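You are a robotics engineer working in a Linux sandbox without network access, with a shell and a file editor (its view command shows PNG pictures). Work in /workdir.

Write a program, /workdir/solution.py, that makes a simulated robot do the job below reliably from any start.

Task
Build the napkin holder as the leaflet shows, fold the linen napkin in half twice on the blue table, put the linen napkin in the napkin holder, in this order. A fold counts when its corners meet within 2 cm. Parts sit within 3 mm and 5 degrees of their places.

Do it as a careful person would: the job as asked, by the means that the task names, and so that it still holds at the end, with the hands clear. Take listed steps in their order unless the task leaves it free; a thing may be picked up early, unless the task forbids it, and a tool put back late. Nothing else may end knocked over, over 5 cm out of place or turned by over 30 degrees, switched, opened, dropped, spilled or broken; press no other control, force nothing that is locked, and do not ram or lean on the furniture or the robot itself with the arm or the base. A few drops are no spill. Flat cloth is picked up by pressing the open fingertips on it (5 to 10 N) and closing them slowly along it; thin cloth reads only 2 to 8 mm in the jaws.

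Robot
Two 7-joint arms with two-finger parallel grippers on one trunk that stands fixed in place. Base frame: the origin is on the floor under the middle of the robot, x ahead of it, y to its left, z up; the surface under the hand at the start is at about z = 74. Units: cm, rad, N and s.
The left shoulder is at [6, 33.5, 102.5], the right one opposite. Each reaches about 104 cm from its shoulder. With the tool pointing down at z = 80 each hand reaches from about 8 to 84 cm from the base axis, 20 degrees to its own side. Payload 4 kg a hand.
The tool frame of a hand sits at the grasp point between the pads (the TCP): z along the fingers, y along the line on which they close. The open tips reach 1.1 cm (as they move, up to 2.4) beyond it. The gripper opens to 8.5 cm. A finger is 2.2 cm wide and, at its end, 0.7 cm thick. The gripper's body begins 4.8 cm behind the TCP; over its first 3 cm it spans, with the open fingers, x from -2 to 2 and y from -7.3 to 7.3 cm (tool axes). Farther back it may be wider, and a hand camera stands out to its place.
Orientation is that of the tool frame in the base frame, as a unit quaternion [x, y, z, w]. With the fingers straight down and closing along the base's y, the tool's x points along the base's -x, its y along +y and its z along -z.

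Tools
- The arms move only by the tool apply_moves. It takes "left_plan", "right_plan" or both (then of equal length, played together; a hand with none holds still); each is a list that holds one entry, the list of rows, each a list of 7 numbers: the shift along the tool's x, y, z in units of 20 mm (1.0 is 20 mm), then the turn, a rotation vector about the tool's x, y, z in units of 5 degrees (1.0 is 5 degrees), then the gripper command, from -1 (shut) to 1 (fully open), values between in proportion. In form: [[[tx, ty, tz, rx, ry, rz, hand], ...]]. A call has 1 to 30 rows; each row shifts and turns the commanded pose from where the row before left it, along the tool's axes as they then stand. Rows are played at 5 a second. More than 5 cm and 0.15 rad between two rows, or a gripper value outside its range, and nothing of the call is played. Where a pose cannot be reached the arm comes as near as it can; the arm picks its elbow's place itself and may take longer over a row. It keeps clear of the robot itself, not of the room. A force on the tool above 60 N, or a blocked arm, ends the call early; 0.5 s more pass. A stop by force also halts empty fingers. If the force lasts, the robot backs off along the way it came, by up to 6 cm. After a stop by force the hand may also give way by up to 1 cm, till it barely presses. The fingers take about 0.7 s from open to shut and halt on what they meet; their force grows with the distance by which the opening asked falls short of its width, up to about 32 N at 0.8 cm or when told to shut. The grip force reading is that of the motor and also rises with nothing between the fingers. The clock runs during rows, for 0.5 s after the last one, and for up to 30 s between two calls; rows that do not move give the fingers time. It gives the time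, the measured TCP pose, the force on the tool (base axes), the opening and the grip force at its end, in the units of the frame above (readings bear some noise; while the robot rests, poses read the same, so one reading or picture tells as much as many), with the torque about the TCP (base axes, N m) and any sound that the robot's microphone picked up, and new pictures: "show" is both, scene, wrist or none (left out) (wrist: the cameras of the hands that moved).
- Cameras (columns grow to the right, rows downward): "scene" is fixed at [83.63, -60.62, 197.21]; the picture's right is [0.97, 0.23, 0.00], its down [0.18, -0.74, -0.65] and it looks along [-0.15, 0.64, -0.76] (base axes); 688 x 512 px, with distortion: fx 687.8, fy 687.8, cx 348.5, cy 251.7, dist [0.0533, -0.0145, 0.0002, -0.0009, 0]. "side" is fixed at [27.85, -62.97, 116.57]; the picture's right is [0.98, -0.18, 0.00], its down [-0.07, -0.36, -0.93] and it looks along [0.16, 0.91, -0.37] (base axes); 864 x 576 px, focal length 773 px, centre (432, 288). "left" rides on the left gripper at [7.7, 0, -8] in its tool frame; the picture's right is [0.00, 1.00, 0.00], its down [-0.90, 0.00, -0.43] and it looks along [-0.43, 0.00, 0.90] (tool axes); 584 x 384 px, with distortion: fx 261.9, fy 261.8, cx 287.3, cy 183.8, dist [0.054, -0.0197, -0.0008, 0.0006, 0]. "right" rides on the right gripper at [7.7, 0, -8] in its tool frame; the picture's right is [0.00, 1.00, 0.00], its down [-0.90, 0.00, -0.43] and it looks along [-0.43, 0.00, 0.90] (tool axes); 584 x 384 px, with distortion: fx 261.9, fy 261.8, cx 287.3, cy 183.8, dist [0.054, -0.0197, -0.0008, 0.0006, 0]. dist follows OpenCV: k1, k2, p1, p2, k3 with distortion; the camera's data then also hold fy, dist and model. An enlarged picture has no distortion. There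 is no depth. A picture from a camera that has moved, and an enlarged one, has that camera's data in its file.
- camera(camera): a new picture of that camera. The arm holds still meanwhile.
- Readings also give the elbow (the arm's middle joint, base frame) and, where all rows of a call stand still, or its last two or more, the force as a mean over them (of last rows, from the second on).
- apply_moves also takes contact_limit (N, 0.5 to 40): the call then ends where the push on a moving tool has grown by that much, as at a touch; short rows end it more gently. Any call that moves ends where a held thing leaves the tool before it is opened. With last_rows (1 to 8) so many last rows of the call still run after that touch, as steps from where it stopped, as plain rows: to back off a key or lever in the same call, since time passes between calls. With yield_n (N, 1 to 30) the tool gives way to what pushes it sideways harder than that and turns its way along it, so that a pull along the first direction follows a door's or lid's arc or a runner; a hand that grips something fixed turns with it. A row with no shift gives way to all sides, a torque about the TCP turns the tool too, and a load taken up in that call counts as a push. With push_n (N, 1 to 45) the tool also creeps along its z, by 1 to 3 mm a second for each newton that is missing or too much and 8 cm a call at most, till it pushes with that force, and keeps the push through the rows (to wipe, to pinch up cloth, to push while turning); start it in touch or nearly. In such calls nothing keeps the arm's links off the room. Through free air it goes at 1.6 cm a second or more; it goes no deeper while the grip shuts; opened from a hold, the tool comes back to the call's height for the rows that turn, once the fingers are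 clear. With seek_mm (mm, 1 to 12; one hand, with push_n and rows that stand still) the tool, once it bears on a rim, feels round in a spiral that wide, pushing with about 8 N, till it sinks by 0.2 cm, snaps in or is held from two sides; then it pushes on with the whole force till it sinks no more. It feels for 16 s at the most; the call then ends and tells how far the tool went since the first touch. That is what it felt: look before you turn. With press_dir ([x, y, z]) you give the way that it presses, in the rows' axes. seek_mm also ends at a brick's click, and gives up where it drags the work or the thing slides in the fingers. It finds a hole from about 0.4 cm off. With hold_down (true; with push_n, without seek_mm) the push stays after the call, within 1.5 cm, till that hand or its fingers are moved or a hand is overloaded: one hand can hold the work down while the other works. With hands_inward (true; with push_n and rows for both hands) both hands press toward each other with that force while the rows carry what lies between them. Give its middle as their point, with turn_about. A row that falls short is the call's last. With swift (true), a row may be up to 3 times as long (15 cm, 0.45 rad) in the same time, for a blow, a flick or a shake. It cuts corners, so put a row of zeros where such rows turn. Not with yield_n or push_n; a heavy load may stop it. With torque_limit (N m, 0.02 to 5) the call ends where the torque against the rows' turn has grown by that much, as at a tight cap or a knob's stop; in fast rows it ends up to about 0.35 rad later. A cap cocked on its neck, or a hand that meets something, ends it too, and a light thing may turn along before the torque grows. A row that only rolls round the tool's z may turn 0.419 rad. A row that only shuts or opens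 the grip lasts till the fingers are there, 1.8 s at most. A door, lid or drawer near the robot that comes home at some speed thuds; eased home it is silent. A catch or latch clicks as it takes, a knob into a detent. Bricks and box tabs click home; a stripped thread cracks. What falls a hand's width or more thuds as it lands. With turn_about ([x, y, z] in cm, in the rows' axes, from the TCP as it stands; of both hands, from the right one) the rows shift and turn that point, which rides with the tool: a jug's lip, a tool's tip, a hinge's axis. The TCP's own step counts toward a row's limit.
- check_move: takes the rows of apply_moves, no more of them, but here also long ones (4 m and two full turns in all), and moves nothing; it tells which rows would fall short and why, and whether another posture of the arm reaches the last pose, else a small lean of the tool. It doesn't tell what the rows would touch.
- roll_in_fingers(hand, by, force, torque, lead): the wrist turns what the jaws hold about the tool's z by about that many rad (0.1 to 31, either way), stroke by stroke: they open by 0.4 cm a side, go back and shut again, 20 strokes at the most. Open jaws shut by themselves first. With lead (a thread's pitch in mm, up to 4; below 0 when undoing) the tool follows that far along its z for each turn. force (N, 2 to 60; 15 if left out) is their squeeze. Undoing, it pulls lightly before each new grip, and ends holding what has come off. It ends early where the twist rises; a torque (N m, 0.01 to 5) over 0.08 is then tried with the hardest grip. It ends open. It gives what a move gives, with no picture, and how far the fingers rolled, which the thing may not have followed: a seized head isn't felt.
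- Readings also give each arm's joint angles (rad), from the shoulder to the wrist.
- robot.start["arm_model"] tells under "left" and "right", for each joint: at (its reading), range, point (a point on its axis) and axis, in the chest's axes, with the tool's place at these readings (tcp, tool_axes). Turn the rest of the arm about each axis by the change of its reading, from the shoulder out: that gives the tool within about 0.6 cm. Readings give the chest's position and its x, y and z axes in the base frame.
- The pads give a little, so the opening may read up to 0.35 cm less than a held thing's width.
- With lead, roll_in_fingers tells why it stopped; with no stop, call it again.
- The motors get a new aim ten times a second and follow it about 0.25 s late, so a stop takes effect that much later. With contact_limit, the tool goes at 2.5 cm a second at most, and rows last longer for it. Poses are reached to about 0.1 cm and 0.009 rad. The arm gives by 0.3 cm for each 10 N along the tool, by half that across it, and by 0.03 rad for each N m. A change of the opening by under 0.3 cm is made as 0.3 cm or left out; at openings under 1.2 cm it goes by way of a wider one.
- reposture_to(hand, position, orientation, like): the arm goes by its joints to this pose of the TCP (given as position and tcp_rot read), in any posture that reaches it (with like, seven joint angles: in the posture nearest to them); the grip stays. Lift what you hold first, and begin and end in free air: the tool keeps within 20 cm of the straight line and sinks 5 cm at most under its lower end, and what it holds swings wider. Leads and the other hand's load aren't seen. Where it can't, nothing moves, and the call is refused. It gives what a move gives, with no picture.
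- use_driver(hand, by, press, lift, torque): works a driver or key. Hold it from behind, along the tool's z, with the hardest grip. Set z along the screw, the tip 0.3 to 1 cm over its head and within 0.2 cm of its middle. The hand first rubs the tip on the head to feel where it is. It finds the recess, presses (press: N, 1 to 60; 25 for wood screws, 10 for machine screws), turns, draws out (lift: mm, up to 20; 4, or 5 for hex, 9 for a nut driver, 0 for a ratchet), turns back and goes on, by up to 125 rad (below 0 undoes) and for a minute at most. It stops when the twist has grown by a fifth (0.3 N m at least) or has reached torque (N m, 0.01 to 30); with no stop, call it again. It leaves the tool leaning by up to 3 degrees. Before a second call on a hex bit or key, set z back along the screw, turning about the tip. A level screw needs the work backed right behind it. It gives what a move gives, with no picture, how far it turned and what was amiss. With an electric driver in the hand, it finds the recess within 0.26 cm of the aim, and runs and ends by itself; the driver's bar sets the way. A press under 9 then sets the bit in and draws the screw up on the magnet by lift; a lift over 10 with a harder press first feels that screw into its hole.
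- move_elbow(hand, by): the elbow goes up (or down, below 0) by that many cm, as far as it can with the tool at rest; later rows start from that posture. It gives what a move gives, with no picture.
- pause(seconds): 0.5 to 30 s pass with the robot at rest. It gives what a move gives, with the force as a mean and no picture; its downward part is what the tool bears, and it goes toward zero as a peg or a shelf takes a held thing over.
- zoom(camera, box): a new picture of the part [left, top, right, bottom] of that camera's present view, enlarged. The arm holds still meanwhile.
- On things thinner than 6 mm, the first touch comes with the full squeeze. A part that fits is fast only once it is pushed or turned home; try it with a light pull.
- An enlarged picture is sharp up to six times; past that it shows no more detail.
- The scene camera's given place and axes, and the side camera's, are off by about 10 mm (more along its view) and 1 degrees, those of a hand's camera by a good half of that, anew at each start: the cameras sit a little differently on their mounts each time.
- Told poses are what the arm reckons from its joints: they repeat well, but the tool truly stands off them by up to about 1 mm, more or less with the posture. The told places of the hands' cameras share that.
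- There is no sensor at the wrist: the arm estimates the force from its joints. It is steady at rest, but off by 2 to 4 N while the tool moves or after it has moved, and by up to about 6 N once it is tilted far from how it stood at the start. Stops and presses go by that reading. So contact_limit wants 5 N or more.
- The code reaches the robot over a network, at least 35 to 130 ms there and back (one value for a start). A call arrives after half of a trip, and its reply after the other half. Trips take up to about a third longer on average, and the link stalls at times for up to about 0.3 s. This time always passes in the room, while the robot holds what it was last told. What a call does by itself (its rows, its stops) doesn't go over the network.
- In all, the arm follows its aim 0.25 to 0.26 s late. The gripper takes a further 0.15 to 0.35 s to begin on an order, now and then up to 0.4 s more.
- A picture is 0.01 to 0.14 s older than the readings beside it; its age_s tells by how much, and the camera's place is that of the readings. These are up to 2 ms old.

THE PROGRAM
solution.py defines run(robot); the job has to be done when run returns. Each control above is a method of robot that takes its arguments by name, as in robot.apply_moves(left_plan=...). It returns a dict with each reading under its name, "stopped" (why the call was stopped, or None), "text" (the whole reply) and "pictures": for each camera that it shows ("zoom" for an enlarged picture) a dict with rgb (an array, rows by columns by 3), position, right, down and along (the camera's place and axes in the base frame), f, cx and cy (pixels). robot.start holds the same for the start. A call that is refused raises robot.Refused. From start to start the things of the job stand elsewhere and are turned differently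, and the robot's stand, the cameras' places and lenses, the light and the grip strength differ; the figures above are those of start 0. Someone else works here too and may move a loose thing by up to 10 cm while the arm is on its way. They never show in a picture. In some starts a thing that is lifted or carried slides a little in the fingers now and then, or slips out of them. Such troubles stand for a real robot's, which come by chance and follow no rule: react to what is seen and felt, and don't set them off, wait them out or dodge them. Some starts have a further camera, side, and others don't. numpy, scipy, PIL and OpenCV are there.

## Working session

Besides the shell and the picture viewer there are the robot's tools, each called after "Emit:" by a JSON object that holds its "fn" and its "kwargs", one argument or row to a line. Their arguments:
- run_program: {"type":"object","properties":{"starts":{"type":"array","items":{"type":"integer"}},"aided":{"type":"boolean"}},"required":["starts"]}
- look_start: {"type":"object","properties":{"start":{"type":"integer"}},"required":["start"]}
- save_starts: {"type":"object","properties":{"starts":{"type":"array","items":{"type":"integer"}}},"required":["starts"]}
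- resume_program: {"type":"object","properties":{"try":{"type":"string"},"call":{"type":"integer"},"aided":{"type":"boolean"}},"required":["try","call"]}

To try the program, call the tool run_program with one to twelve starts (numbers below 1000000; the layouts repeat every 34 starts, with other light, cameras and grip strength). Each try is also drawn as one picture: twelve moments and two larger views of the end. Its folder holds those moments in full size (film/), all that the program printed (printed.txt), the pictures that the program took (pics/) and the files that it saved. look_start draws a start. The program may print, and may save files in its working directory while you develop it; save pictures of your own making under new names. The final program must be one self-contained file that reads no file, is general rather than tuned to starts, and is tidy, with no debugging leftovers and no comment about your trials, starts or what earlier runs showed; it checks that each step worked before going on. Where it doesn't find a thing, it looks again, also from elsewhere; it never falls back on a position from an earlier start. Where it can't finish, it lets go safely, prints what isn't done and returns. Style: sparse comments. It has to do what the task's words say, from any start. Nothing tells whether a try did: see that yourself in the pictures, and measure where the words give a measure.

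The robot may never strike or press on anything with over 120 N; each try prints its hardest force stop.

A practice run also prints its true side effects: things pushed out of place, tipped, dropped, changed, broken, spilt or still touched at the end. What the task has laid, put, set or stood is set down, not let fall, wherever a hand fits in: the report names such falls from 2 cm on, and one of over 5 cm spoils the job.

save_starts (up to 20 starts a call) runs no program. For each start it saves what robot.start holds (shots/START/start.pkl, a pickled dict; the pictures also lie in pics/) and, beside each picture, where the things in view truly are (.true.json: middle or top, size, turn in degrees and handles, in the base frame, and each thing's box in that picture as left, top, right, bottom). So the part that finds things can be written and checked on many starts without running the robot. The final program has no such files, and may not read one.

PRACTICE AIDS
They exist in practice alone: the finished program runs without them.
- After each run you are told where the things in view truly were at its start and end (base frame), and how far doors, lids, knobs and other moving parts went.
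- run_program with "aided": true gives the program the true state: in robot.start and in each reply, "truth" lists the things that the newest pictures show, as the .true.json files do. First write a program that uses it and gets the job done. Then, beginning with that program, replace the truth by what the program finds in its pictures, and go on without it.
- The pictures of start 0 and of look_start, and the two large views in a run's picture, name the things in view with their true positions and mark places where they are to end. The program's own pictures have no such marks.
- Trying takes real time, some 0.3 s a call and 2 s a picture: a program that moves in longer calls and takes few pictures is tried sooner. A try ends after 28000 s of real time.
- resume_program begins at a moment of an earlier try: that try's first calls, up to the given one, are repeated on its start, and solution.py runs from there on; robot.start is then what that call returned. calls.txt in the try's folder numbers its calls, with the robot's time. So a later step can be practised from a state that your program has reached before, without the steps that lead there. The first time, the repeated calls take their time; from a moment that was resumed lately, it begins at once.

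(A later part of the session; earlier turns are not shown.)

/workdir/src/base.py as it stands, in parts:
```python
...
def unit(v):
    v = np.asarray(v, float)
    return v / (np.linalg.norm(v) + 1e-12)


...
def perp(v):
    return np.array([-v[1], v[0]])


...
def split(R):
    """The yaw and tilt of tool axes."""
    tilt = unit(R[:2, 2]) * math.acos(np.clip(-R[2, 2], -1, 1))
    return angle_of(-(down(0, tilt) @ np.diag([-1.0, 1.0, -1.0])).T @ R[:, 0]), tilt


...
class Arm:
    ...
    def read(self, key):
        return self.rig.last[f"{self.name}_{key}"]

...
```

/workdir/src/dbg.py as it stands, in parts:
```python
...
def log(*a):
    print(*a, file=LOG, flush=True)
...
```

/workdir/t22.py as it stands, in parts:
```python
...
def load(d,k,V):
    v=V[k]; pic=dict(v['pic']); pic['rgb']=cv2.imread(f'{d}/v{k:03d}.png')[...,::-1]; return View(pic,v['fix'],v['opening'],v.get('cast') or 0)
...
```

```bash
cd /workdir; for s in 120 103 108 123 115; do echo == $s; grep -E "lane|round|mishap|F1|corner|bumped|TEXT|STOP|pinched" runs/071_start$s/log.txt | sed -E 's/ +/ /g; s/hidden [0-9]+//; s/K \[\[.*//' | cut -c1-170 | awk '/lane/{f=1} f' | grep -v -E "pinched" ; done
```

```text
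== 120
lane 22.338788986206055 34.361607142857196 [52.9 5.32 74.9 ] 0.01 Sat Dec 26 01:42:54 2026
[312s c206 v40] round 0
[390s c240 v48] round 1
[438s c255 v50] round 1
 STOP stopped in row 13 (right hand): the held thing left the tool; the commanded pose is now the measured one
[462s c263 v50] mishap the napkin was not carried as planned w 0.2 0.0
lane 22.332178115844727 34.361607142857196 [53.04 5.31 74.9 ] 0.01 Sat Dec 26 01:52:42 2026
[493s c277 v53] round 0
[586s c320 v61] round 1
[620s c335 v63] round 1
[677s c357 v66] combed w 0.16 0.16 F1 near [-0.5 1.1 0.2] far [-1.5 2.2 -0.1] z [74.3 74.1 74.2 74.1]
[685s c359 v67] hung w 0.16 0.16 F1 near [0.6 1.9 0.4] far [ 1.8 -0.6 -0.5] z [80. 79.6 80.9 80.4]
[700s c364 v68] seen area 0.520 M [54.19 33.39] a 0.01 size 36.87 18.46 notch [0.82 1.01 0.86 0.32]  F1 near [1.2 0.7 0.1] far [ 2.4 1.4 -0.1] z [74.2 74.1 74.2 74.1]
[700s c364 v68] mishap the first fold is not even w 8.52 2.08
lane 22.337759017944336 34.361607142857196 [53.04 5.31 74.9 ] 0.01 Sat Dec 26 02:01:27 2026
[709s c371 v71] round 0
[806s c414 v79] round 0
== 103
lane 22.63817596435547 34.53000000000006 [52.58 5.47 74.9 ] 0.02 Sat Dec 26 01:44:14 2026
[380s c241 v51] round 0
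[468s c283 v59] round 0
[535s c317 v67] round 0
 STOP stopped in row 2 (left hand): the held thing left the tool; the commanded pose is now the measured one
[613s c354 v74] mishap the napkin was not carried as planned w 0.0 0.2
lane 22.691009521484375 34.53000000000006 [52.66 5.55 74.9 ] 0.02 Sat Dec 26 01:58:01 2026
[625s c363 v77] round 1
[665s c378 v79] round 1
[701s c392 v81] round 1
[754s c415 v84] combed w 0.2 0.12 F1 near [-0.6 0.3 0. ] far [-2. 2.3 1. ] z [74.1 74.1 74.8 75.8]
[761s c417 v85] hung w 0.2 0.12 F1 near [-0.5 4.8 0.9] far [ 2. -0.4 -2.1] z [80.3 79.4 82.1 80. ]
[774s c422 v86] seen area 0.520 M [54.78 33.95] a 0.00 size 36.51 18.60 notch [1.11 0.72 0.73 0.3 ]  F1 near [0.8 1.5 0. ] far [3.5 3.2 0. ] z [74.1 74.1 74.1 74.1]
[788s c429 v87] seen area 0.461 M [51.24 34.01] a -0.02 size 32.28 18.50 notch [0.59 0.54 0.36 0.7 ]  F1 near [0.6 1.5 0.8] far [3.5 3.2 0. ] z [73.7 72.9 74.1 74.1]
[788s c429 v87] corner [31.33 42.93] [66.83 42.73] 17.7 [3.2 3.3]
[829s c447 v89] seen area 0.462 M [51.28 33.95] a 0.00 size 32.10 18.60 notch [0.36 0.78 0.36 0.68]  F1 near [0. 1.6 1.9] far [3.6 3.1 0. ] z [73.7 71.8 74.1 74.1]
[829s c447 v89] corner [31.25 42.94] [66.75 42.72] 17.85 [3.28 3.39]
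[872s c465 v91] seen area 0.460 M [51.21 33.88] a 0.00 size 31.95 18.45 notch [0.21 0.65 0.25 0.66]  F1 near [-0.4 1.6 2. ] far [3.5 3.1 0. ] z [73.6 71.6 74.1 74.1]
[872s c465 v91] corner [31.08 42.79] [66.58 42.58] 17.85 [3.45 3.55]
[913s c483 v93] seen area 0.446 M [50.6 34.18] a 0.02 size 31.12 18.59 notch [0.63 0.63 0.74 0.31]  F1 near [-0.8 1.8 1.6] far [3.4 3.3 0. ] z [71.8 70.2 74.1 74.1]
[913s c483 v93] corner [29.81 42.65] [65.31 43.23] 17.85 [4.72 4.42]
[926s c490 v94] seen area 0.447 M [50.6 34.16] a 0.03 size 31.20 18.63 notch [0.66 0.61 0.74 0.41]  F1 near [-0.5 1.6 1.7] far [3.5 3.3 0. ] z [72.7 71. 74.1 74.1]
[926s c490 v94] corner [29.89 42.67] [65.39 43.13] 17.87 [4.64 4.4 ]
[939s c497 v95] seen area 0.448 M [50.62 34.13] a 0.02 size 31.20 18.64 notch [0.63 0.6 0.79 0.27]  F1 near [-0.4 1.6 1.7] far [3.5 3.3 0. ] z [72.8 71.1 74.1 74.1]
[939s c497 v95] corner [29.91 42.64] [65.41 43.24] 18.0 [4.62 4.31]
[939s c497 v95] mishap the napkin's end could not be taken w 8.53 8.08
== 108
lane 21.9597225189209 34.35360360360365 [52.24 4.92 74.9 ] 0.01 Sat Dec 26 01:41:42 2026
[267s c174 v31] round 0
 STOP stopped in row 22 (right hand): the held thing left the tool; the commanded pose is now the measured one
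[350s c210 v37] mishap the napkin was not carried as planned w 0.16 0.0
lane 21.855751037597656 34.35360360360365 [52.25 4.8 74.9 ] 0.01 Sat Dec 26 01:48:27 2026
[378s c224 v40] round 0
[460s c263 v47] round 1
[498s c278 v49] round 1
[532s c293 v51] round 1
[567s c308 v53] round 1
[602s c323 v55] round 0
[721s c370 v63] combed w 0.2 0.2 F1 near [-0.1 0.6 0. ] far [0.2 0.3 1.5] z [74.1 74.1 74.1 75.6]
[728s c372 v64] hung w 0.2 0.2 F1 near [1.6 0.3 0.5] far [0.6 3.9 0.2] z [80. 79.5 80.4 80.6]
[742s c377 v65] seen area 0.516 M [54.19 33.2 ] a 0.01 size 36.51 18.44 notch [0.87 0.62 0.81 0.36]  F1 near [0.8 0.3 0.1] far [ 0.5 -0.2 1.4] z [74.2 74.1 74.1 75.5]
[756s c384 v66] seen area 0.448 M [51.02 33.17] a 0.00 size 32.24 18.35 notch [0.26 0.72 0.05 0.75]  F1 near [0.4 0.3 0.9] far [ 0.4 -0.2 1.4] z [73.2 72.3 74.1 75.5]
[756s c384 v66] corner [31.08 42.1 ] [66.58 41.5 ] 17.7 [3.27 3.57]
lane 21.841508865356445 34.35360360360365 [52.27 4.79 74.9 ] 0.01 Sat Dec 26 02:05:10 2026
[834s c421 v73] corner [30.55 41.26] [48.55 40.74] 17.86 [3.8 3.8]
lane 21.872753143310547 34.35360360360365 [52.24 4.83 74.9 ] 0.01 Sat Dec 26 02:07:44 2026
== 123
lane 19.151447296142578 34.42478753541082 [55.88 2.09 74.9 ] 0.01 Sat Dec 26 01:42:59 2026
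[312s c187 v39] round 0
[381s c221 v47] round 1
[417s c236 v49] round 1
[472s c258 v52] combed w 0.21 0.21 F1 near [-0.7 0.8 0. ] far [0.4 0.6 0. ] z [74.5 74.5 74.1 74.1]
[478s c260 v53] hung w 0.21 0.21 F1 near [0.7 0.1 0.1] far [0.6 0.6 0.7] z [80.2 80.1 79.8 80.5]
[493s c265 v54] seen area 0.510 M [54.52 30.21] a 0.02 size 36.78 18.27 notch [0.79 0.94 1.02 0.35]  F1 near [ 1. 0.9 -0.1] far [ 0.8 -0.3 0. ] z [74.4 74.5 74.1 74.1]
[493s c265 v54] mishap the first fold is not even w 8.53 1.99
lane 19.240928649902344 34.42478753541082 [55.85 2.18 74.9 ] 0.01 Sat Dec 26 01:52:33 2026
[501s c272 v57] round 0
[607s c315 v65] round 0
[689s c352 v74] round 1
[743s c374 v77] combed w 0.21 0.21 F1 near [ 0.7 -0.1 1.5] far [-0.3 -0.3 0.4] z [75.6 74.1 74.1 74.5]
[749s c376 v78] hung w 0.21 0.21 F1 near [-0.2 3.4 0.9] far [-0.3 0.8 -0.1] z [80.3 79.4 80. 79.9]
[764s c381 v79] seen area 0.514 M [54.8 30.53] a -0.00 size 36.25 18.51 notch [0.74 0.75 0.46 0.24]  F1 near [ 0.1 -0.6 1.5] far [-0.1 0.5 0.4] z [75.6 74.1 74.1 74.5]
[779s c388 v80] seen area 0.455 M [51.02 30.46] a -0.01 size 32.32 18.32 notch [0.37 0.71 0.3 0.26]  F1 near [-0.4 -0.4 1.6] far [-0.2 0.5 0.4] z [74.8 73.2 74.1 74.5]
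[779s c388 v80] corner [30.95 39.26] [66.45 38.98] 17.46 [3.48 3.61]
lane 19.27306365966797 34.42478753541082 [55.88 2.2 74.9 ] 0.01 Sat Dec 26 02:05:14 2026
 STOP stopped in row 1 (left hand): the held thing left the tool; the commanded pose is now the measured one
[862s c424 v87] corner [30.92 38.7 ] [48.78 38.85] 17.4 [3.51 3.51]
lane 19.300838470458984 34.42478753541082 [55.86 2.22 74.9 ] 0.01 Sat Dec 26 02:07:57 2026
== 115
lane 22.74118995666504 34.58577712609977 [53.66 5.8 74.9 ] 0.0 Sat Dec 26 01:44:33 2026
[379s c232 v50] round 0
[475s c278 v59] round 1
[490s c282 v59] mishap a pinch came up empty w 0.19 0.0
lane 22.705219268798828 34.58577712609977 [53.57 5.79 74.9 ] 0.0 Sat Dec 26 01:51:11 2026
[503s c291 v62] round 1
[543s c306 v64] round 1
[582s c321 v66] round 1
[616s c336 v68] round 1
[675s c359 v71] combed w 0.19 0.19 F1 near [0.5 0.7 1.9] far [-0.2 0. 0.4] z [76. 74.1 74.1 74.5]
[683s c361 v72] hung w 0.19 0.19 F1 near [0.4 4.8 0.8] far [ 0.1 0.9 -0.2] z [80.8 80. 80.2 80. ]
[697s c366 v73] seen area 0.522 M [55.67 33.8 ] a 0.00 size 36.58 18.60 notch [1.28 0.65 0.4 0.24]  F1 near [ 0.8 -0.1 2.3] far [0.3 0.3 0.2] z [76.4 74.1 74.1 74.3]
 STOP stopped in row 1 (left hand): the held thing left the tool; the commanded pose is now the measured one
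[712s c373 v74] seen area 0.451 M [51.3 33.84] a 0.01 size 32.14 18.28 notch [0.5 0.35 0.33 0.05]  F1 near [-1. 0. 2.8] far [0.2 0.3 0.2] z [75.5 72.7 74.1 74.3]
[712s c373 v74] corner [31.2 42.6] [66.7 42.6] 17.85 [3.39 3.39]
[756s c391 v76] seen area 0.448 M [51.12 33.9 ] a -0.01 size 31.94 18.35 notch [0.14 0.55 0.31 0.34]  F1 near [-0.8 0.2 1.6] far [0.3 0.3 0.3] z [74.8 73.2 74.1 74.4]
[756s c391 v76] corner [31.16 43.22] [66.64 42.22] 18.0 [3.43 3.94]
[768s c398 v77] seen area 0.448 M [51.12 33.86] a -0.02 size 32.01 18.41 notch [0.22 0.47 0.41 0.32]  F1 near [-0.8 0.2 1.6] far [0.3 0.3 0.2] z [74.6 73. 74.1 74.3]
[768s c398 v77] corner [31.22 43.23] [66.7 42.21] 18.0 [3.37 3.88]
lane 22.764244079589844 34.58577712609977 [53.54 5.85 74.9 ] 0.0 Sat Dec 26 02:02:48 2026
 STOP stopped in row 1 (left hand): the held thing left the tool; the commanded pose is now the measured one
[853s c435 v84] corner [30.95 41.4 ] [49.09 41.43] 17.7 [3.63 3.63]
lane 22.753625869750977 34.58577712609977 [53.53 5.83 74.9 ] 0.0 Sat Dec 26 02:05:21 2026
```

```bash
cd /workdir; cat crops.py; cat mont.py; grep -E "v8[2-6]\]" runs/071_start103/log.txt | cut -c1-330; grep -E "v6[4-8]\]" runs/071_start120/log.txt | cut -c1-330
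```

```text
import sys,re,cv2,numpy as np
from mont import mont
run=sys.argv[1]; out=sys.argv[2]; ims=[];labs=[]
def crop(f):
    im=cv2.imread(f); hsv=cv2.cvtColor(im,cv2.COLOR_BGR2HSV)
    m=((hsv[...,0]>17)&(hsv[...,0]<32)&(hsv[...,1]>150)).astype(np.uint8)
    m=cv2.morphologyEx(m,cv2.MORPH_OPEN,np.ones((5,5)))
    n,l,s,c=cv2.connectedComponentsWithStats(m)
    if n<2: return im[:240,:240]
    k=1+np.argmax(s[1:,4]); x,y=c[k]; r=int(max(s[k,2],s[k,3])*0.62)
    im=cv2.copyMakeBorder(im,300,300,300,300,cv2.BORDER_CONSTANT); x=int(x)+300;y=int(y)+300
    return im[y-r:y+r,x-r:x+r]
for s in sys.argv[3:]:
    L=[l for l in open(f'runs/{run}_start{s}/log.txt') if re.search(r'seen .*F2|stowed',l)]
    for l in L[-4:]:
        v=int(re.search(r' v(\d+)\]',l)[1]); ims.append(crop(f'runs/{run}_start{s}/v{v:03d}.png')); labs.append(f"{s} v{v} "+(re.search(r'F2 max \S+',l) or [''])[0]+' '+(re.search(r'top \S+',l) or [''])[0])
mont(ims,4,out,320,labs)
import sys,cv2,numpy as np
def mont(files,cols,out,w=None,labels=None):
    ims=[]
    for i,f in enumerate(files):
        im=cv2.imread(f) if isinstance(f,str) else f.copy()
        if im is None: im=np.zeros((100,100,3),np.uint8)
        if w: im=cv2.resize(im,(w,int(im.shape[0]*w/im.shape[1])),interpolation=cv2.INTER_AREA if w<im.shape[1] else cv2.INTER_CUBIC)
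        l=labels[i] if labels else (f[-28:] if isinstance(f,str) else str(i))
        cv2.putText(im,l,(4,14),cv2.FONT_HERSHEY_SIMPLEX,0.45,(0,0,0),3);cv2.putText(im,l,(4,14),cv2.FONT_HERSHEY_SIMPLEX,0.45,(255,255,255),1)
        ims.append(im)
    H=max(i.shape[0] for i in ims);W=max(i.shape[1] for i in ims)
    rows=(len(ims)+cols-1)//cols
    M=np.zeros((rows*H,cols*W,3),np.uint8)
    for k,im in enumerate(ims):
        M[k//cols*H:k//cols*H+im.shape[0],k%cols*W:k%cols*W+im.shape[1]]=im
    cv2.imwrite(out,M)
if __name__=='__main__':
    mont(sys.argv[4:],int(sys.argv[2]),sys.argv[1],int(sys.argv[3]) or None)
[735s c407 v83] seen area 0.882 M [55.16 43.63] a 0.02 size 32.13 36.55 notch [2.27 0.47 0.25 1.08] hidden 0 K [[39.0,61.5,74.1],[39.8,25.8,74.1],[68.0,26.5,74.2],[67.7,58.4,76.5]] pairs 28.2 29.0 max 45.5 top 76.5
[735s c407 v83] ends [40. 26.] [39.15 61.39] [ True  True] [(np.float64(6.9), np.float64(1.0)), (np.float64(27.3), np.float64(1.0))]
[735s c407 v83] middles 30.0 -0.06 [35.56 35.4 ] 0.882 [57.59 26.3 ] [56.77 61.85]
[746s c411 v83] pinched r [57.81 29.09 74.58] lean 0.43 F 9.0 w 0.16 l [57.   60.83 74.16] lean 0.00 F 8.0 w 0.2
[754s c415 v84] combed w 0.2 0.12 F1 near [-0.6  0.3  0. ] far [-2.   2.3  1. ] z [74.1 74.1 74.8 75.8]
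[761s c417 v85] hung w 0.2 0.12 F1 near [-0.5  4.8  0.9] far [ 2.  -0.4 -2.1] z [80.3 79.4 82.1 80. ]
[774s c422 v86] seen area 0.520 M [54.78 33.95] a 0.00 size 36.51 18.60 notch [1.11 0.72 0.73 0.3 ] hidden 0 F1 near [0.8 1.5 0. ] far [3.5 3.2 0. ] z [74.1 74.1 74.1 74.1]
[655s c349 v65] seen area 0.875 M [54.55 44.29] a 0.02 size 32.13 36.25 notch [1.21 0.35 0.28 1.17] hidden 0 K [[67.9,26.8,74.1],[39.3,26.8,74.1],[38.3,62.1,74.1],[66.7,60.6,75.1]] pairs 28.5 28.6 max 46.1 top 75.9
[655s c349 v65] ends [39.38 26.95] [38.39 61.85] [ True  True] [(np.float64(7.9), np.float64(1.0)), (np.float64(25.3), np.float64(1.0))]
[655s c349 v65] middles 30.8 -0.56 [35.11 34.91] 0.875 [57.11 27.05] [56.09 62.15]
[668s c353 v65] pinched r [57.09 29.67 74.5 ] lean 0.45 F 10.6 w 0.2 l [56.28 61.11 74.06] lean 0.00 F 7.9 w 0.2
[677s c357 v66] combed w 0.16 0.16 F1 near [-0.5  1.1  0.2] far [-1.5  2.2 -0.1] z [74.3 74.1 74.2 74.1]
[685s c359 v67] hung w 0.16 0.16 F1 near [0.6 1.9 0.4] far [ 1.8 -0.6 -0.5] z [80.  79.6 80.9 80.4]
[700s c364 v68] seen area 0.520 M [54.19 33.39] a 0.01 size 36.87 18.46 notch [0.82 1.01 0.86 0.32] hidden 0 F1 near [1.2 0.7 0.1] far [ 2.4  1.4 -0.1] z [74.2 74.1 74.2 74.1]
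[700s c364 v68] mishap the first fold is not even w 8.52 2.08
```

```bash
cd /workdir; python3 mont.py v/a.png 3 560 runs/071_start103/v083.png runs/071_start103/v084.png runs/071_start103/v086.png runs/071_start120/v065.png runs/071_start120/v066.png runs/071_start120/v068.png
```

```text
(no output)
```

View /workdir/v/a.png

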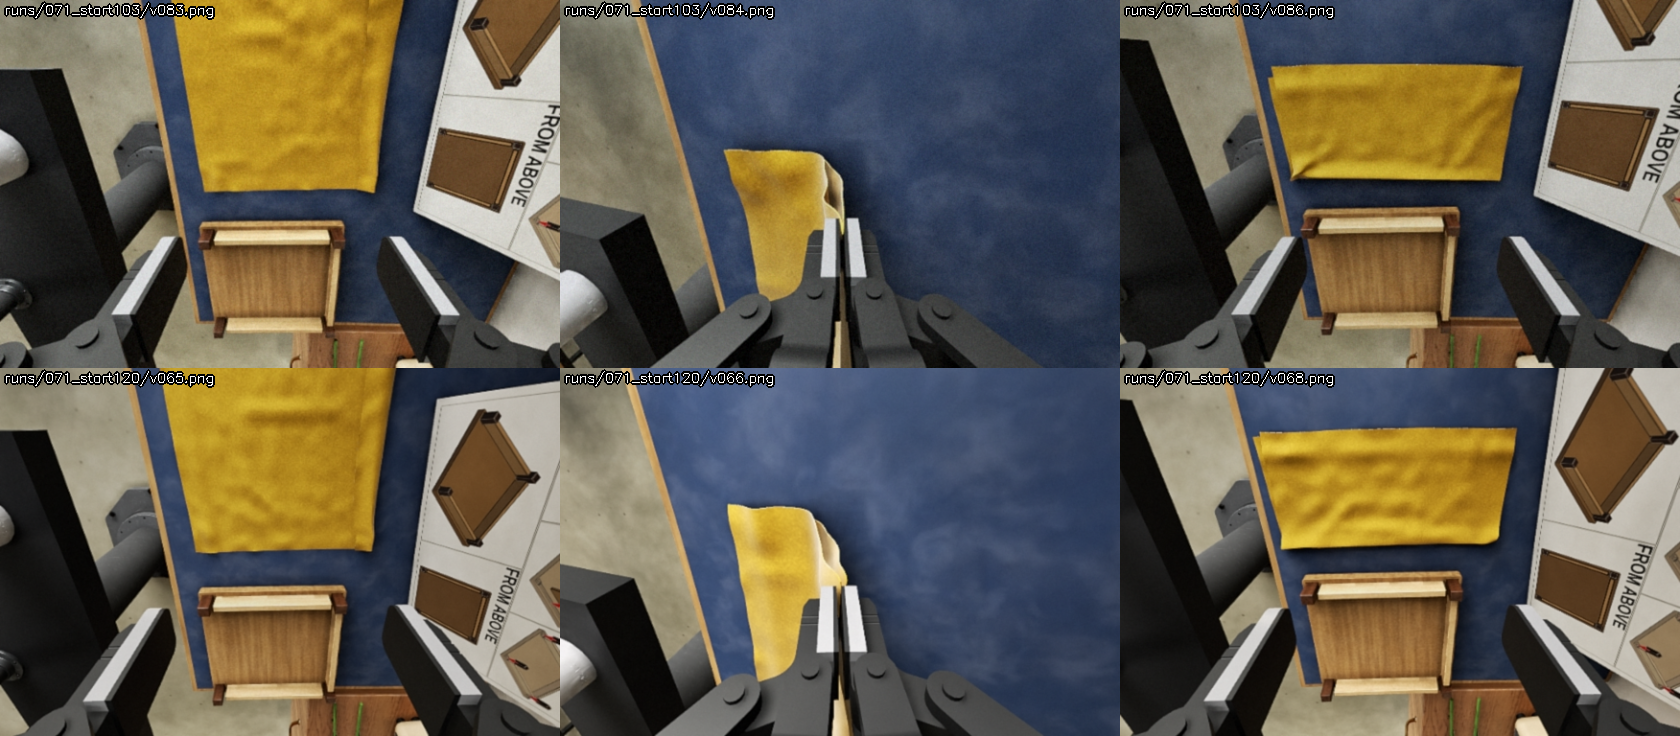

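```bash
cd /workdir; cat > t34.py <<'EOF'
import sys,re,glob,numpy as np,pickle,cv2
exec(''.join(open(f'src/{n}.py').read() for n in 'base vision parts stray build cloth fold'.split()))
np.set_printoptions(precision=1,suppress=True,linewidth=200,sign=' ')
rows=[]
for d in sorted(sum((glob.glob(f'runs/{r}_*') for r in sys.argv[1:]),[])):
    try: L=[l for l in open(d+'/log.txt') if '] ' in l and 'TEXT' not in l]
    except: continue
    V=None
    for i,l in enumerate(L):
        if 'combed' in l and 'F1' in l:
            pre=[k for k in L[:i] if ' seen ' in k][-1]; post=[k for k in L[i:] if ' seen ' in k]
            if not post or 'F1' not in post[0] or ' K [' not in pre: continue
            post=post[0]
            V=V or pickle.load(open(d+'/views.pkl','rb'))
            K=np.array(eval(re.search(r'K (\S+)',pre)[1])); K=K[[int(np.argmax(K[:,:2]@w)) for w in ((-1,-1),(1,-1),(1,1),(-1,1))]]
            u=unit((K[3]-K[0])[:2]); n=-perp(u)
            rel=lambda a,b,s:np.array([(a-b)[:2]@n,s*(a-b)[:2]@u,a[2]-74])
            g=lambda l,w:np.array(re.search(w+r' \[(.*?)\]',l)[1].split(),float)
            v=int(re.search(r' v(\d+)\]',pre)[1]); P=V[v]['outline']
            c=cv2.boxPoints(cv2.minAreaRect(P.astype(np.float32))); c=c[[int(np.argmax((c-c.mean(0))@w)) for w in ((-1,-1),(1,-1),(1,1),(-1,1))]]
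            no=np.array([np.linalg.norm(P-k,axis=1).min() for k in c])
            ne,fa=np.linalg.norm(g(post,'near')[:2]),np.linalg.norm(g(post,'far')[:2])
            rows.append((max(ne,fa),d[5:],v,'k1',rel(K[1],K[0],1),'k2',rel(K[2],K[3],-1),'notch',no,'comb',g(l,'near'),g(l,'far'),'F1',g(post,'near'),g(post,'far'),re.search(r'size (\S+ \S+)',post)[1],re.search(r'area (\S+)',pre)[1]))
for r in sorted(rows,key=lambda r:-r[0]): print(f'{r[0]:.1f}',*r[1:])
EOF
python3 t34.py 056 057 058 059 060 061 062 063 064 065 071
```

```text
4.7 071_start103 83 k1 [ 28.2   0.1   0.2] k2 [ 28.6   3.7   2.5] notch [ 1.1  0.2  2.3  0.5] comb [-0.6  0.3  0. ] [-2.   2.3  1. ] F1 [ 0.8  1.5  0. ] [ 3.5  3.2  0. ] 36.51 18.60 0.882
3.6 065_start144 62 k1 [ 27.9   0.1   0.3] k2 [ 32.2   3.5   0.8] notch [ 1.1  1.7  0.5  0.5] comb [-0.2  0.4  0.3] [-2.3  2.5  0. ] F1 [ 0.7  0.5  0.2] [ 2.8  2.3  0.1] 36.90 18.26 0.890
2.8 062_start133 63 k1 [ 29.3   1.4   0.9] k2 [ 28.2   4.1   0.1] notch [ 0.4  0.4  2.6  1.3] comb [ 0.  -1.2  0. ] [-2.5 -2.   0. ] F1 [-0.7  0.3  0. ] [-1.4  2.4  0. ] 36.34 18.64 0.890
2.8 071_start120 65 k1 [28.6 -0.8  0.1] k2 [ 28.3   2.3   1.1] notch [ 1.2  0.3  1.2  0.4] comb [-0.5  1.1  0.2] [-1.5  2.2 -0.1] F1 [ 1.2  0.7  0.1] [ 2.4  1.4 -0.1] 36.87 18.46 0.875
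2.6 065_start144 80 k1 [ 27.7   0.1   0.5] k2 [ 28.4   2.    1.1] notch [ 1.2  1.3  0.8  0.6] comb [-0.7  0.4  0.1] [-1.3  2.2  0.4] F1 [ 0.6  0.8  0. ] [ 2.1  1.6  0.1] 36.99 18.19 0.871
1.8 061_start129 67 k1 [ 26.5   0.1   0.4] k2 [ 29.9   0.6   0.9] notch [ 1.   1.8  0.3  0.8] comb [ 0.9 -0.6  0.5] [-0.2 -0.7  0.2] F1 [-1.  -1.5  0.4] [-0.9  0.2  0.2] 36.74 18.44 0.883
1.4 062_start113 82 k1 [29.4 -0.1  2.7] k2 [ 29.    2.    0.8] notch [ 1.5  1.2  1.3  0.5] comb [-0.4  0.8  0.6] [-0.2  1.   0.3] F1 [ 0.9  0.7  0.5] [ 1.4  0.1  0.3] 36.80 18.56 0.904
1.3 062_start113 69 k1 [ 29.7   0.5   2.7] k2 [ 29.3   0.6   0.6] notch [ 1.1  0.5  0.6  0.5] comb [-0.6  0.9  0. ] [ 0.2  0.7  0. ] F1 [ 1.   0.9 -0.1] [ 1.  -0.1  0. ] 36.74 18.60 0.919
1.3 071_start123 51 k1 [ 27.1   0.3   1. ] k2 [ 29.3   0.1   0.2] notch [ 1.3  1.6  0.3  0.5] comb [-0.7  0.8  0. ] [ 0.4  0.6  0. ] F1 [ 1.   0.9 -0.1] [ 0.8 -0.3  0. ] 36.78 18.27 0.893
1.3 061_start133 44 k1 [ 29.    1.1   1.2] k2 [28.5 -0.6  1.5] notch [ 0.9  0.4  1.5  1. ] comb [ 0.7 -0.3  0. ] [-0.1 -1.4  1.9] F1 [ 0.1  0.1  0. ] [-1.3 -0.3  2.7] 36.11 18.16 0.906
1.3 061_start113 58 k1 [28.4 -0.5  2.8] k2 [ 27.3   2.4   1.1] notch [ 1.7  1.6  3.   0.2] comb [-0.2  1.1  0.1] [-0.2  0.6  0. ] F1 [ 1.3  0.2  0.1] [ 0.7  0.1  0. ] 36.49 18.50 0.890
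1.3 065_start111 52 k1 [ 28.8   0.2   2.2] k2 [ 29.6   0.2   0.2] notch [ 0.9  0.9  0.3  1. ] comb [-0.8  0.5  0.2] [ 0.2  0.   0.2] F1 [ 0.7  1.1  0.2] [ 0.2  0.1  0.2] 36.66 18.39 0.900
1.3 061_start109 88 k1 [34.2 -0.6  1.8] k2 [ 34.6   0.8   1.6] notch [ 1.2  0.4  0.5  0.9] comb [ 0.2  0.5  0.2] [-0.1  0.1  0. ] F1 [ 1.1  0.6  0. ] [ 0.8  0.2  0. ] 36.15 18.54 0.976
1.2 061_start102 61 k1 [29.5 -0.1  0.7] k2 [ 29.4   1.7   0.2] notch [ 0.9  0.3  0.8  0.4] comb [-0.7  0.6  0.4] [ 0.2  0.8  0.2] F1 [ 0.7  0.9  0. ] [ 1.2  0.1  0.1] 36.81 18.70 0.909
1.1 060_start133 60 k1 [29.2 -0.5  0.1] k2 [ 29.3   1.6   0.2] notch [ 1.2  0.2  1.8  0.5] comb [ 0.   0.6  0.2] [ 0.3  0.6  0.1] F1 [ 1.1  0.2  0.2] [ 0.9 -0.4  0. ] 36.75 18.30 0.883
1.1 062_start141 52 k1 [ 28.8   0.5   2.4] k2 [ 29.6   1.5   0.2] notch [ 1.2  1.   0.8  0.4] comb [-0.4  0.6  0.1] [ 0.   0.9  0. ] F1 [ 0.8  0.5  0.1] [ 1.1  0.2  0. ] 36.47 18.39 0.906
1.0 071_start122 42 k1 [ 29.3   1.5   0.2] k2 [30.2 -0.3  2.5] notch [ 0.4  1.1  0.9  0.5] comb [-0.8 -0.4  0.1] [-0.3 -0.6  0.2] F1 [-0.3  1.   0.1] [-0.4  0.6  0.2] 36.58 18.45 0.907
1.0 061_start133 61 k1 [ 27.8   1.2   2. ] k2 [ 29.6   0.2   1.8] notch [ 0.6  1.6  1.1  0.5] comb [-0.3  0.1  0.2] [ 0.3 -0.3  0.1] F1 [ 0.5  0.9  0. ] [ 0.1 -0.1  0. ] 36.48 18.22 0.898
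1.0 060_start107 39 k1 [ 35.3   1.2   0.1] k2 [34.5 -1.2  0.3] notch [ 1.6  0.8  0.6  1.8] comb [-0.6  0.   0. ] [ 0.5 -1.   1.5] F1 [-0.2  0.6  0. ] [-1.  -0.1  1.5] 36.30 18.68 0.980
1.0 071_start117 48 k1 [ 30.    0.5   1.6] k2 [ 29.4   0.4   0.3] notch [ 0.8  0.4  0.5  0.5] comb [-0.9  0.5 -0.2] [ 0.   0.6  0.4] F1 [ 0.6  0.8 -0.2] [ 0.8 -0.2  0.4] 36.45 18.15 0.918
1.0 065_start137 69 k1 [28.6 -0.3  1.7] k2 [ 29.8   0.9   0.2] notch [ 1.4  1.1  0.4  0.4] comb [-0.4  0.7  0. ] [ 0.   0.4  0.1] F1 [ 0.9  0.4  0. ] [ 0.9  0.   0. ] 36.83 18.50 0.911
0.9 061_start111 56 k1 [ 29.4   0.9   2.9] k2 [ 29.    1.5   0.9] notch [ 1.4  0.6  1.2  0.5] comb [-0.1  0.6  0. ] [ 0.4  0.7  0. ] F1 [ 0.8  0.4  0. ] [ 0.9 -0.2  0. ] 36.65 18.41 0.887
0.9 065_start109 69 k1 [27.9 -0.   2.1] k2 [ 33.1   3.8   3.2] notch [ 1.   2.6  1.5  0.3] comb [ 0.1  0.7  0.2] [-0.2  0.4  0. ] F1 [ 0.9  0.2  0.1] [ 0.8  0.1  0. ] 36.43 18.40 0.902
0.9 065_start113 50 k1 [35.4 -0.5  0.1] k2 [ 34.6   2.1   1.4] notch [ 0.9  0.7  2.   0.4] comb [ 0.3  0.5  0.1] [-0.1  0.6  0.1] F1 [ 0.8 -0.1  0.1] [ 0.9  0.2  0. ] 36.65 18.43 0.996
0.9 065_start146 47 k1 [ 29.6   0.4   2.7] k2 [ 29.7   0.5   0.4] notch [ 1.3  0.7  0.8  0.4] comb [ 0.   0.5  0.4] [ 0.2  0.2  0.3] F1 [ 0.9  0.2  0.3] [ 0.5  0.   0.3] 36.38 18.39 0.910
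0.9 071_start106 63 k1 [ 31.1   4.3   1.9] k2 [ 30.    0.6   1.4] notch [ 1.   1.4  0.7  0.6] comb [-0.8 -0.1  0. ] [-0.3 -0.5  0.4] F1 [-0.5  0.1  0. ] [-0.7  0.6  0.4] 36.25 18.28 0.891
0.9 060_start116 80 k1 [ 29.6   1.    0.8] k2 [25.4 -0.8  0.3] notch [ 3.4  3.2  1.8  1.2] comb [ 0.1 -0.6  0.4] [-0.1 -1.1  0.5] F1 [-0.4  0.   0.3] [-0.8  0.4  0.5] 36.54 18.14 0.884
0.9 061_start126 65 k1 [ 30.1   0.4   1.8] k2 [ 29.    0.3   0.6] notch [ 0.8  0.7  0.7  0.6] comb [-0.1  0.3  0.1] [ 0.2  0.3  0.6] F1 [ 0.7  0.5  0. ] [ 0.6 -0.2  0.7] 36.74 18.58 0.920
0.9 071_start108 62 k1 [32.3 -0.3  1.1] k2 [ 29.5   1.5   0.3] notch [ 1.1  0.6  2.1  0.6] comb [-0.1  0.6  0. ] [ 0.2  0.3  1.5] F1 [ 0.8  0.3  0.1] [ 0.5 -0.2  1.4] 36.51 18.44 0.896
0.8 065_start129 44 k1 [ 29.6   0.9   1. ] k2 [29.7 -0.9  0.9] notch [ 0.5  0.3  0.4  1. ] comb [-0.3 -0.5  0. ] [-0.4 -1.1  0. ] F1 [-0.3  0.7  0. ] [-0.6  0.6  0. ] 36.45 18.56 0.913
0.8 071_start124 42 k1 [ 27.3   9.4   0.1] k2 [ 29.7   0.4   0.2] notch [ 0.2  5.2  1.   0.4] comb [-0.2 -0.2  0.6] [ 0.   0.   0.1] F1 [ 0.2  0.8  0.7] [ 0.1  0.4  0. ] 36.44 18.56 0.896
0.8 060_start105 53 k1 [ 29.1   1.8   0.1] k2 [ 28.6   0.4   1. ] notch [ 0.4  1.2  1.8  0.6] comb [ 0.5  0.   1.8] [-0.2 -0.5  0.7] F1 [ 0.3 -0.4  2.1] [-0.4  0.7  0.5] 36.44 18.45 0.917
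0.8 071_start115 70 k1 [ 29.6   1.7   2.2] k2 [ 29.8   1.1   1.4] notch [ 0.9  1.6  1.   0.4] comb [ 0.5  0.7  1.9] [-0.2  0.   0.4] F1 [ 0.8 -0.1  2.3] [ 0.3  0.3  0.2] 36.58 18.60 0.911
0.8 062_start111 52 k1 [ 29.5   1.1   0.5] k2 [30.6 -0.8  0.4] notch [ 0.5  0.6  0.8  0.8] comb [ 0.2 -0.7  0.1] [-0.2 -0.7  0.2] F1 [-0.5  0.1  0.1] [-0.7  0.3  0. ] 36.14 18.41 0.904
0.8 062_start144 105 k1 [ 30.    1.1   1.6] k2 [30.1 -0.7  2.5] notch [ 0.8  0.7  0.7  1.1] comb [ 0.  -0.6  0. ] [-0.1 -1.1  0.1] F1 [-0.3  0.1  0.1] [-0.7  0.3  0. ] 36.37 17.95 0.898
0.7 065_start133 39 k1 [ 29.4   0.7   0.3] k2 [28.5 -0.4  1. ] notch [ 0.3  0.9  1.8  1. ] comb [-0.3 -0.4  0.5] [-0.3 -0.8  0.2] F1 [-0.2  0.6  0.4] [-0.5  0.5  0.2] 36.26 18.37 0.904
0.7 060_start112 61 k1 [ 30.9   1.5   3.9] k2 [ 29.8   1.7   0.6] notch [ 1.2  0.3  1.4  0.3] comb [ 0.   0.2  0.1] [ 0.1  0.4  0. ] F1 [ 0.5  0.2  0. ] [ 0.7 -0.1  0. ] 36.53 18.39 0.879
0.7 062_start137 72 k1 [ 28.9   0.9   1.4] k2 [ 30.5   0.3   3. ] notch [ 0.5  0.6  1.   0.5] comb [-0.1  0.1  0.2] [-0.4 -0.4  0.2] F1 [ 0.2  0.2  0.2] [ 0.   0.7  0. ] 36.31 18.60 0.915
0.7 060_start118 56 k1 [29.3 -0.3  0.6] k2 [ 29.4   0.3   0.9] notch [ 0.6  0.3  0.5  0.8] comb [ 0.1  0.2  0.6] [ 0.2 -0.2  0.1] F1 [ 0.6  0.3  0.6] [-0.2 -0.2  0.1] 36.19 18.56 0.912
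0.6 071_start113 49 k1 [ 29.    1.7   0.9] k2 [28.9 -0.7  1.4] notch [ 0.6  0.5  1.3  1. ] comb [ 0.  -0.7  0.2] [-0.4 -0.6  0.2] F1 [-0.5 -0.1  0.2] [-0.5  0.4  0.2] 36.46 18.20 0.909
0.6 071_start123 76 k1 [ 28.1   0.2   0.6] k2 [ 30.4   0.1   1.2] notch [ 0.6  0.9  0.6  0.8] comb [ 0.7 -0.1  1.5] [-0.3 -0.3  0.4] F1 [ 0.1 -0.6  1.5] [-0.1  0.5  0.4] 36.25 18.51 0.911
0.6 061_start116 52 k1 [ 30.2   1.2   1.9] k2 [ 30.4   0.1   0.4] notch [ 0.6  0.5  0.7  0.6] comb [-0.4  0.   0.2] [-0.3 -0.4  0.3] F1 [-0.3 -0.1  0.1] [-0.3  0.5  0.3] 36.15 18.28 0.904
0.6 061_start113 76 k1 [ 27.7   1.6   0.2] k2 [29.4 -0.6  1.2] notch [ 0.7  1.5  1.1  0.8] comb [ 0.1 -0.3  0.2] [-0.3 -0.6  0.2] F1 [-0.2  0.2  0.1] [-0.4  0.4  0.2] 36.39 18.60 0.900
0.6 071_start119 69 k1 [ 29.2   1.5   0.3] k2 [29.4 -0.4  0.6] notch [ 0.3  0.4  0.4  1. ] comb [ 0.4 -0.6  0.3] [ 0.3 -0.6  0. ] F1 [-0.4 -0.4  0.5] [-0.4  0.1  0. ] 36.24 18.23 0.913
0.5 060_start110 66 k1 [ 28.4   1.5   0.2] k2 [29.2 -1.1  0.5] notch [ 0.8  1.2  0.5  1.5] comb [ 0.  -0.5  0.1] [ 0.2 -0.7  0.1] F1 [-0.2 -0.1  0.1] [-0.5  0.1  0.1] 36.23 18.29 0.892
0.5 062_start153 43 k1 [ 29.1   0.    0.8] k2 [ 29.9   0.1   0.7] notch [ 0.9  0.8  0.5  0.6] comb [ 0.2  0.   0.1] [ 0.  -0.3  0.1] F1 [ 0.5  0.1  0. ] [ 0.  -0.1  0. ] 36.35 18.45 0.915
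0.5 060_start121 60 k1 [ 29.1   0.5   0.2] k2 [29.5 -0.5  1.2] notch [ 0.4  1.1  0.2  1. ] comb [ 0.1 -0.2  0.5] [ 0.2 -0.7  0.1] F1 [ 0.1  0.1  0.4] [-0.5  0.   0.1] 36.15 18.46 0.905
0.5 061_start120 38 k1 [ 24.9   1.9   2. ] k2 [30.3 -0.4  0.4] notch [ 1.   3.1  0.8  0.7] comb [-0.3 -0.2  0. ] [ 0.1 -0.4  0.5] F1 [-0.2  0.1  0. ] [-0.3  0.4  0.3] 36.11 18.58 0.877
0.5 065_start120 90 k1 [ 28.1   1.3   1.4] k2 [29.5 -0.5  0.3] notch [ 0.7  1.4  0.3  0.8] comb [-0.1 -0.2  0.1] [ 0.3 -0.1  0.1] F1 [ 0.3  0.3  0.1] [ 0.3 -0.4  0. ] 36.57 18.30 0.916
0.4 061_start106 53 k1 [ 29.4   1.2   0.6] k2 [29.6 -0.5  0.2] notch [ 0.7  0.4  0.4  0.7] comb [-0.4 -0.2  0. ] [ 0.1 -0.2  0.2] F1 [-0.2  0.4  0. ] [-0.1  0.2  0.2] 36.25 18.43 0.910
0.4 062_start139 39 k1 [ 35.7   0.7   0.7] k2 [34.4 -1.   1.1] notch [ 1.1  0.3  0.6  1.1] comb [-0.1  0.   0.1] [-0.1 -0.6  0.1] F1 [ 0.   0.1  0.1] [-0.2  0.4  0. ] 36.46 18.50 0.985
0.4 060_start125 42 k1 [29.5 -0.5  0.2] k2 [ 30.    0.1   0.2] notch [ 0.6  0.6  0.3  0.5] comb [ 0.1  0.2  0.7] [-0.1 -0.3  0. ] F1 [ 0.1 -0.1  0.7] [-0.3  0.3  0. ] 36.46 18.32 0.918
0.4 061_start104 73 k1 [ 31.9   1.1   2.9] k2 [ 29.7   0.5   1.8] notch [ 1.   0.3  0.8  0.8] comb [-0.1 -0.1  0.1] [ 0.1 -0.2  0.3] F1 [ 0.1  0.4  0.1] [ 0.1  0.2  0.3] 36.46 18.62 0.921
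0.4 062_start116 64 k1 [ 29.8   0.4   1.6] k2 [ 29.7   0.    0.7] notch [ 0.9  0.6  0.5  0.6] comb [-0.1  0.   0.1] [-0.1 -0.3  0. ] F1 [ 0.2 -0.1  0.1] [-0.1  0.4  0. ] 36.31 18.12 0.918
0.4 065_start116 54 k1 [ 29.3   1.1   0.2] k2 [ 30.4   1.    2.9] notch [ 0.8  0.6  1.   0.4] comb [ 0.1 -0.2  0.1] [-0.2 -0.1  0.2] F1 [ 0.  0.  0.] [ 0.1  0.4  0. ] 36.39 18.38 0.910
0.4 060_start110 91 k1 [ 29.3   0.2   0.7] k2 [29.4 -0.5  0.4] notch [ 0.7  0.6  0.3  1. ] comb [ 0.  -0.1  0.4] [ 0.2 -0.7  0.6] F1 [ 0.2  0.3  0.4] [-0.4  0.   0.6] 36.45 18.44 0.916
0.4 062_start106 38 k1 [ 35.1   0.7   0.5] k2 [ 33.6   0.4   2.1] notch [ 0.7  0.3  1.3  1. ] comb [-0.2 -0.3  0. ] [ 0.  -0.4  0.1] F1 [-0.2  0.3  0. ] [-0.3  0.1  0. ] 35.90 18.45 0.971
0.4 065_start106 73 k1 [ 29.1   0.2   0.2] k2 [28.5 -0.1  0.1] notch [ 0.7  0.4  1.1  0.7] comb [ 0.  -0.1  0.1] [ 0.2 -0.3  0.1] F1 [ 0.3  0.2  0. ] [ 0.  -0.3  0. ] 36.30 18.15 0.882
0.3 065_start141 55 k1 [ 26.    4.5   0.1] k2 [ 30.    0.5   0.2] notch [ 0.6  4.1  0.4  0.4] comb [-0.1 -0.1  0.2] [ 0.  -0.2  0.6] F1 [ 0.   0.3  0.4] [-0.1  0.2  0.6] 35.90 18.58 0.884
0.3 071_start127 47 k1 [ 26.5   0.4   1.7] k2 [ 28.8   0.2   0.4] notch [ 1.4  1.   0.7  0.8] comb [ 0.   0.   0.1] [ 0.1 -0.2  0.1] F1 [-0.2 -0.1  0. ] [-0.2  0.2  0.1] 36.22 18.45 0.874
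0.2 062_start146 40 k1 [ 27.4   0.5   0.2] k2 [ 29.7   0.7   2.1] notch [ 1.5  0.8  1.   0.7] comb [ 0.1 -0.1  0. ] [ 0.1 -0.3  0.7] F1 [-0.1 -0.1  0. ] [-0.2  0.   0.7] 36.07 18.45 0.895
```

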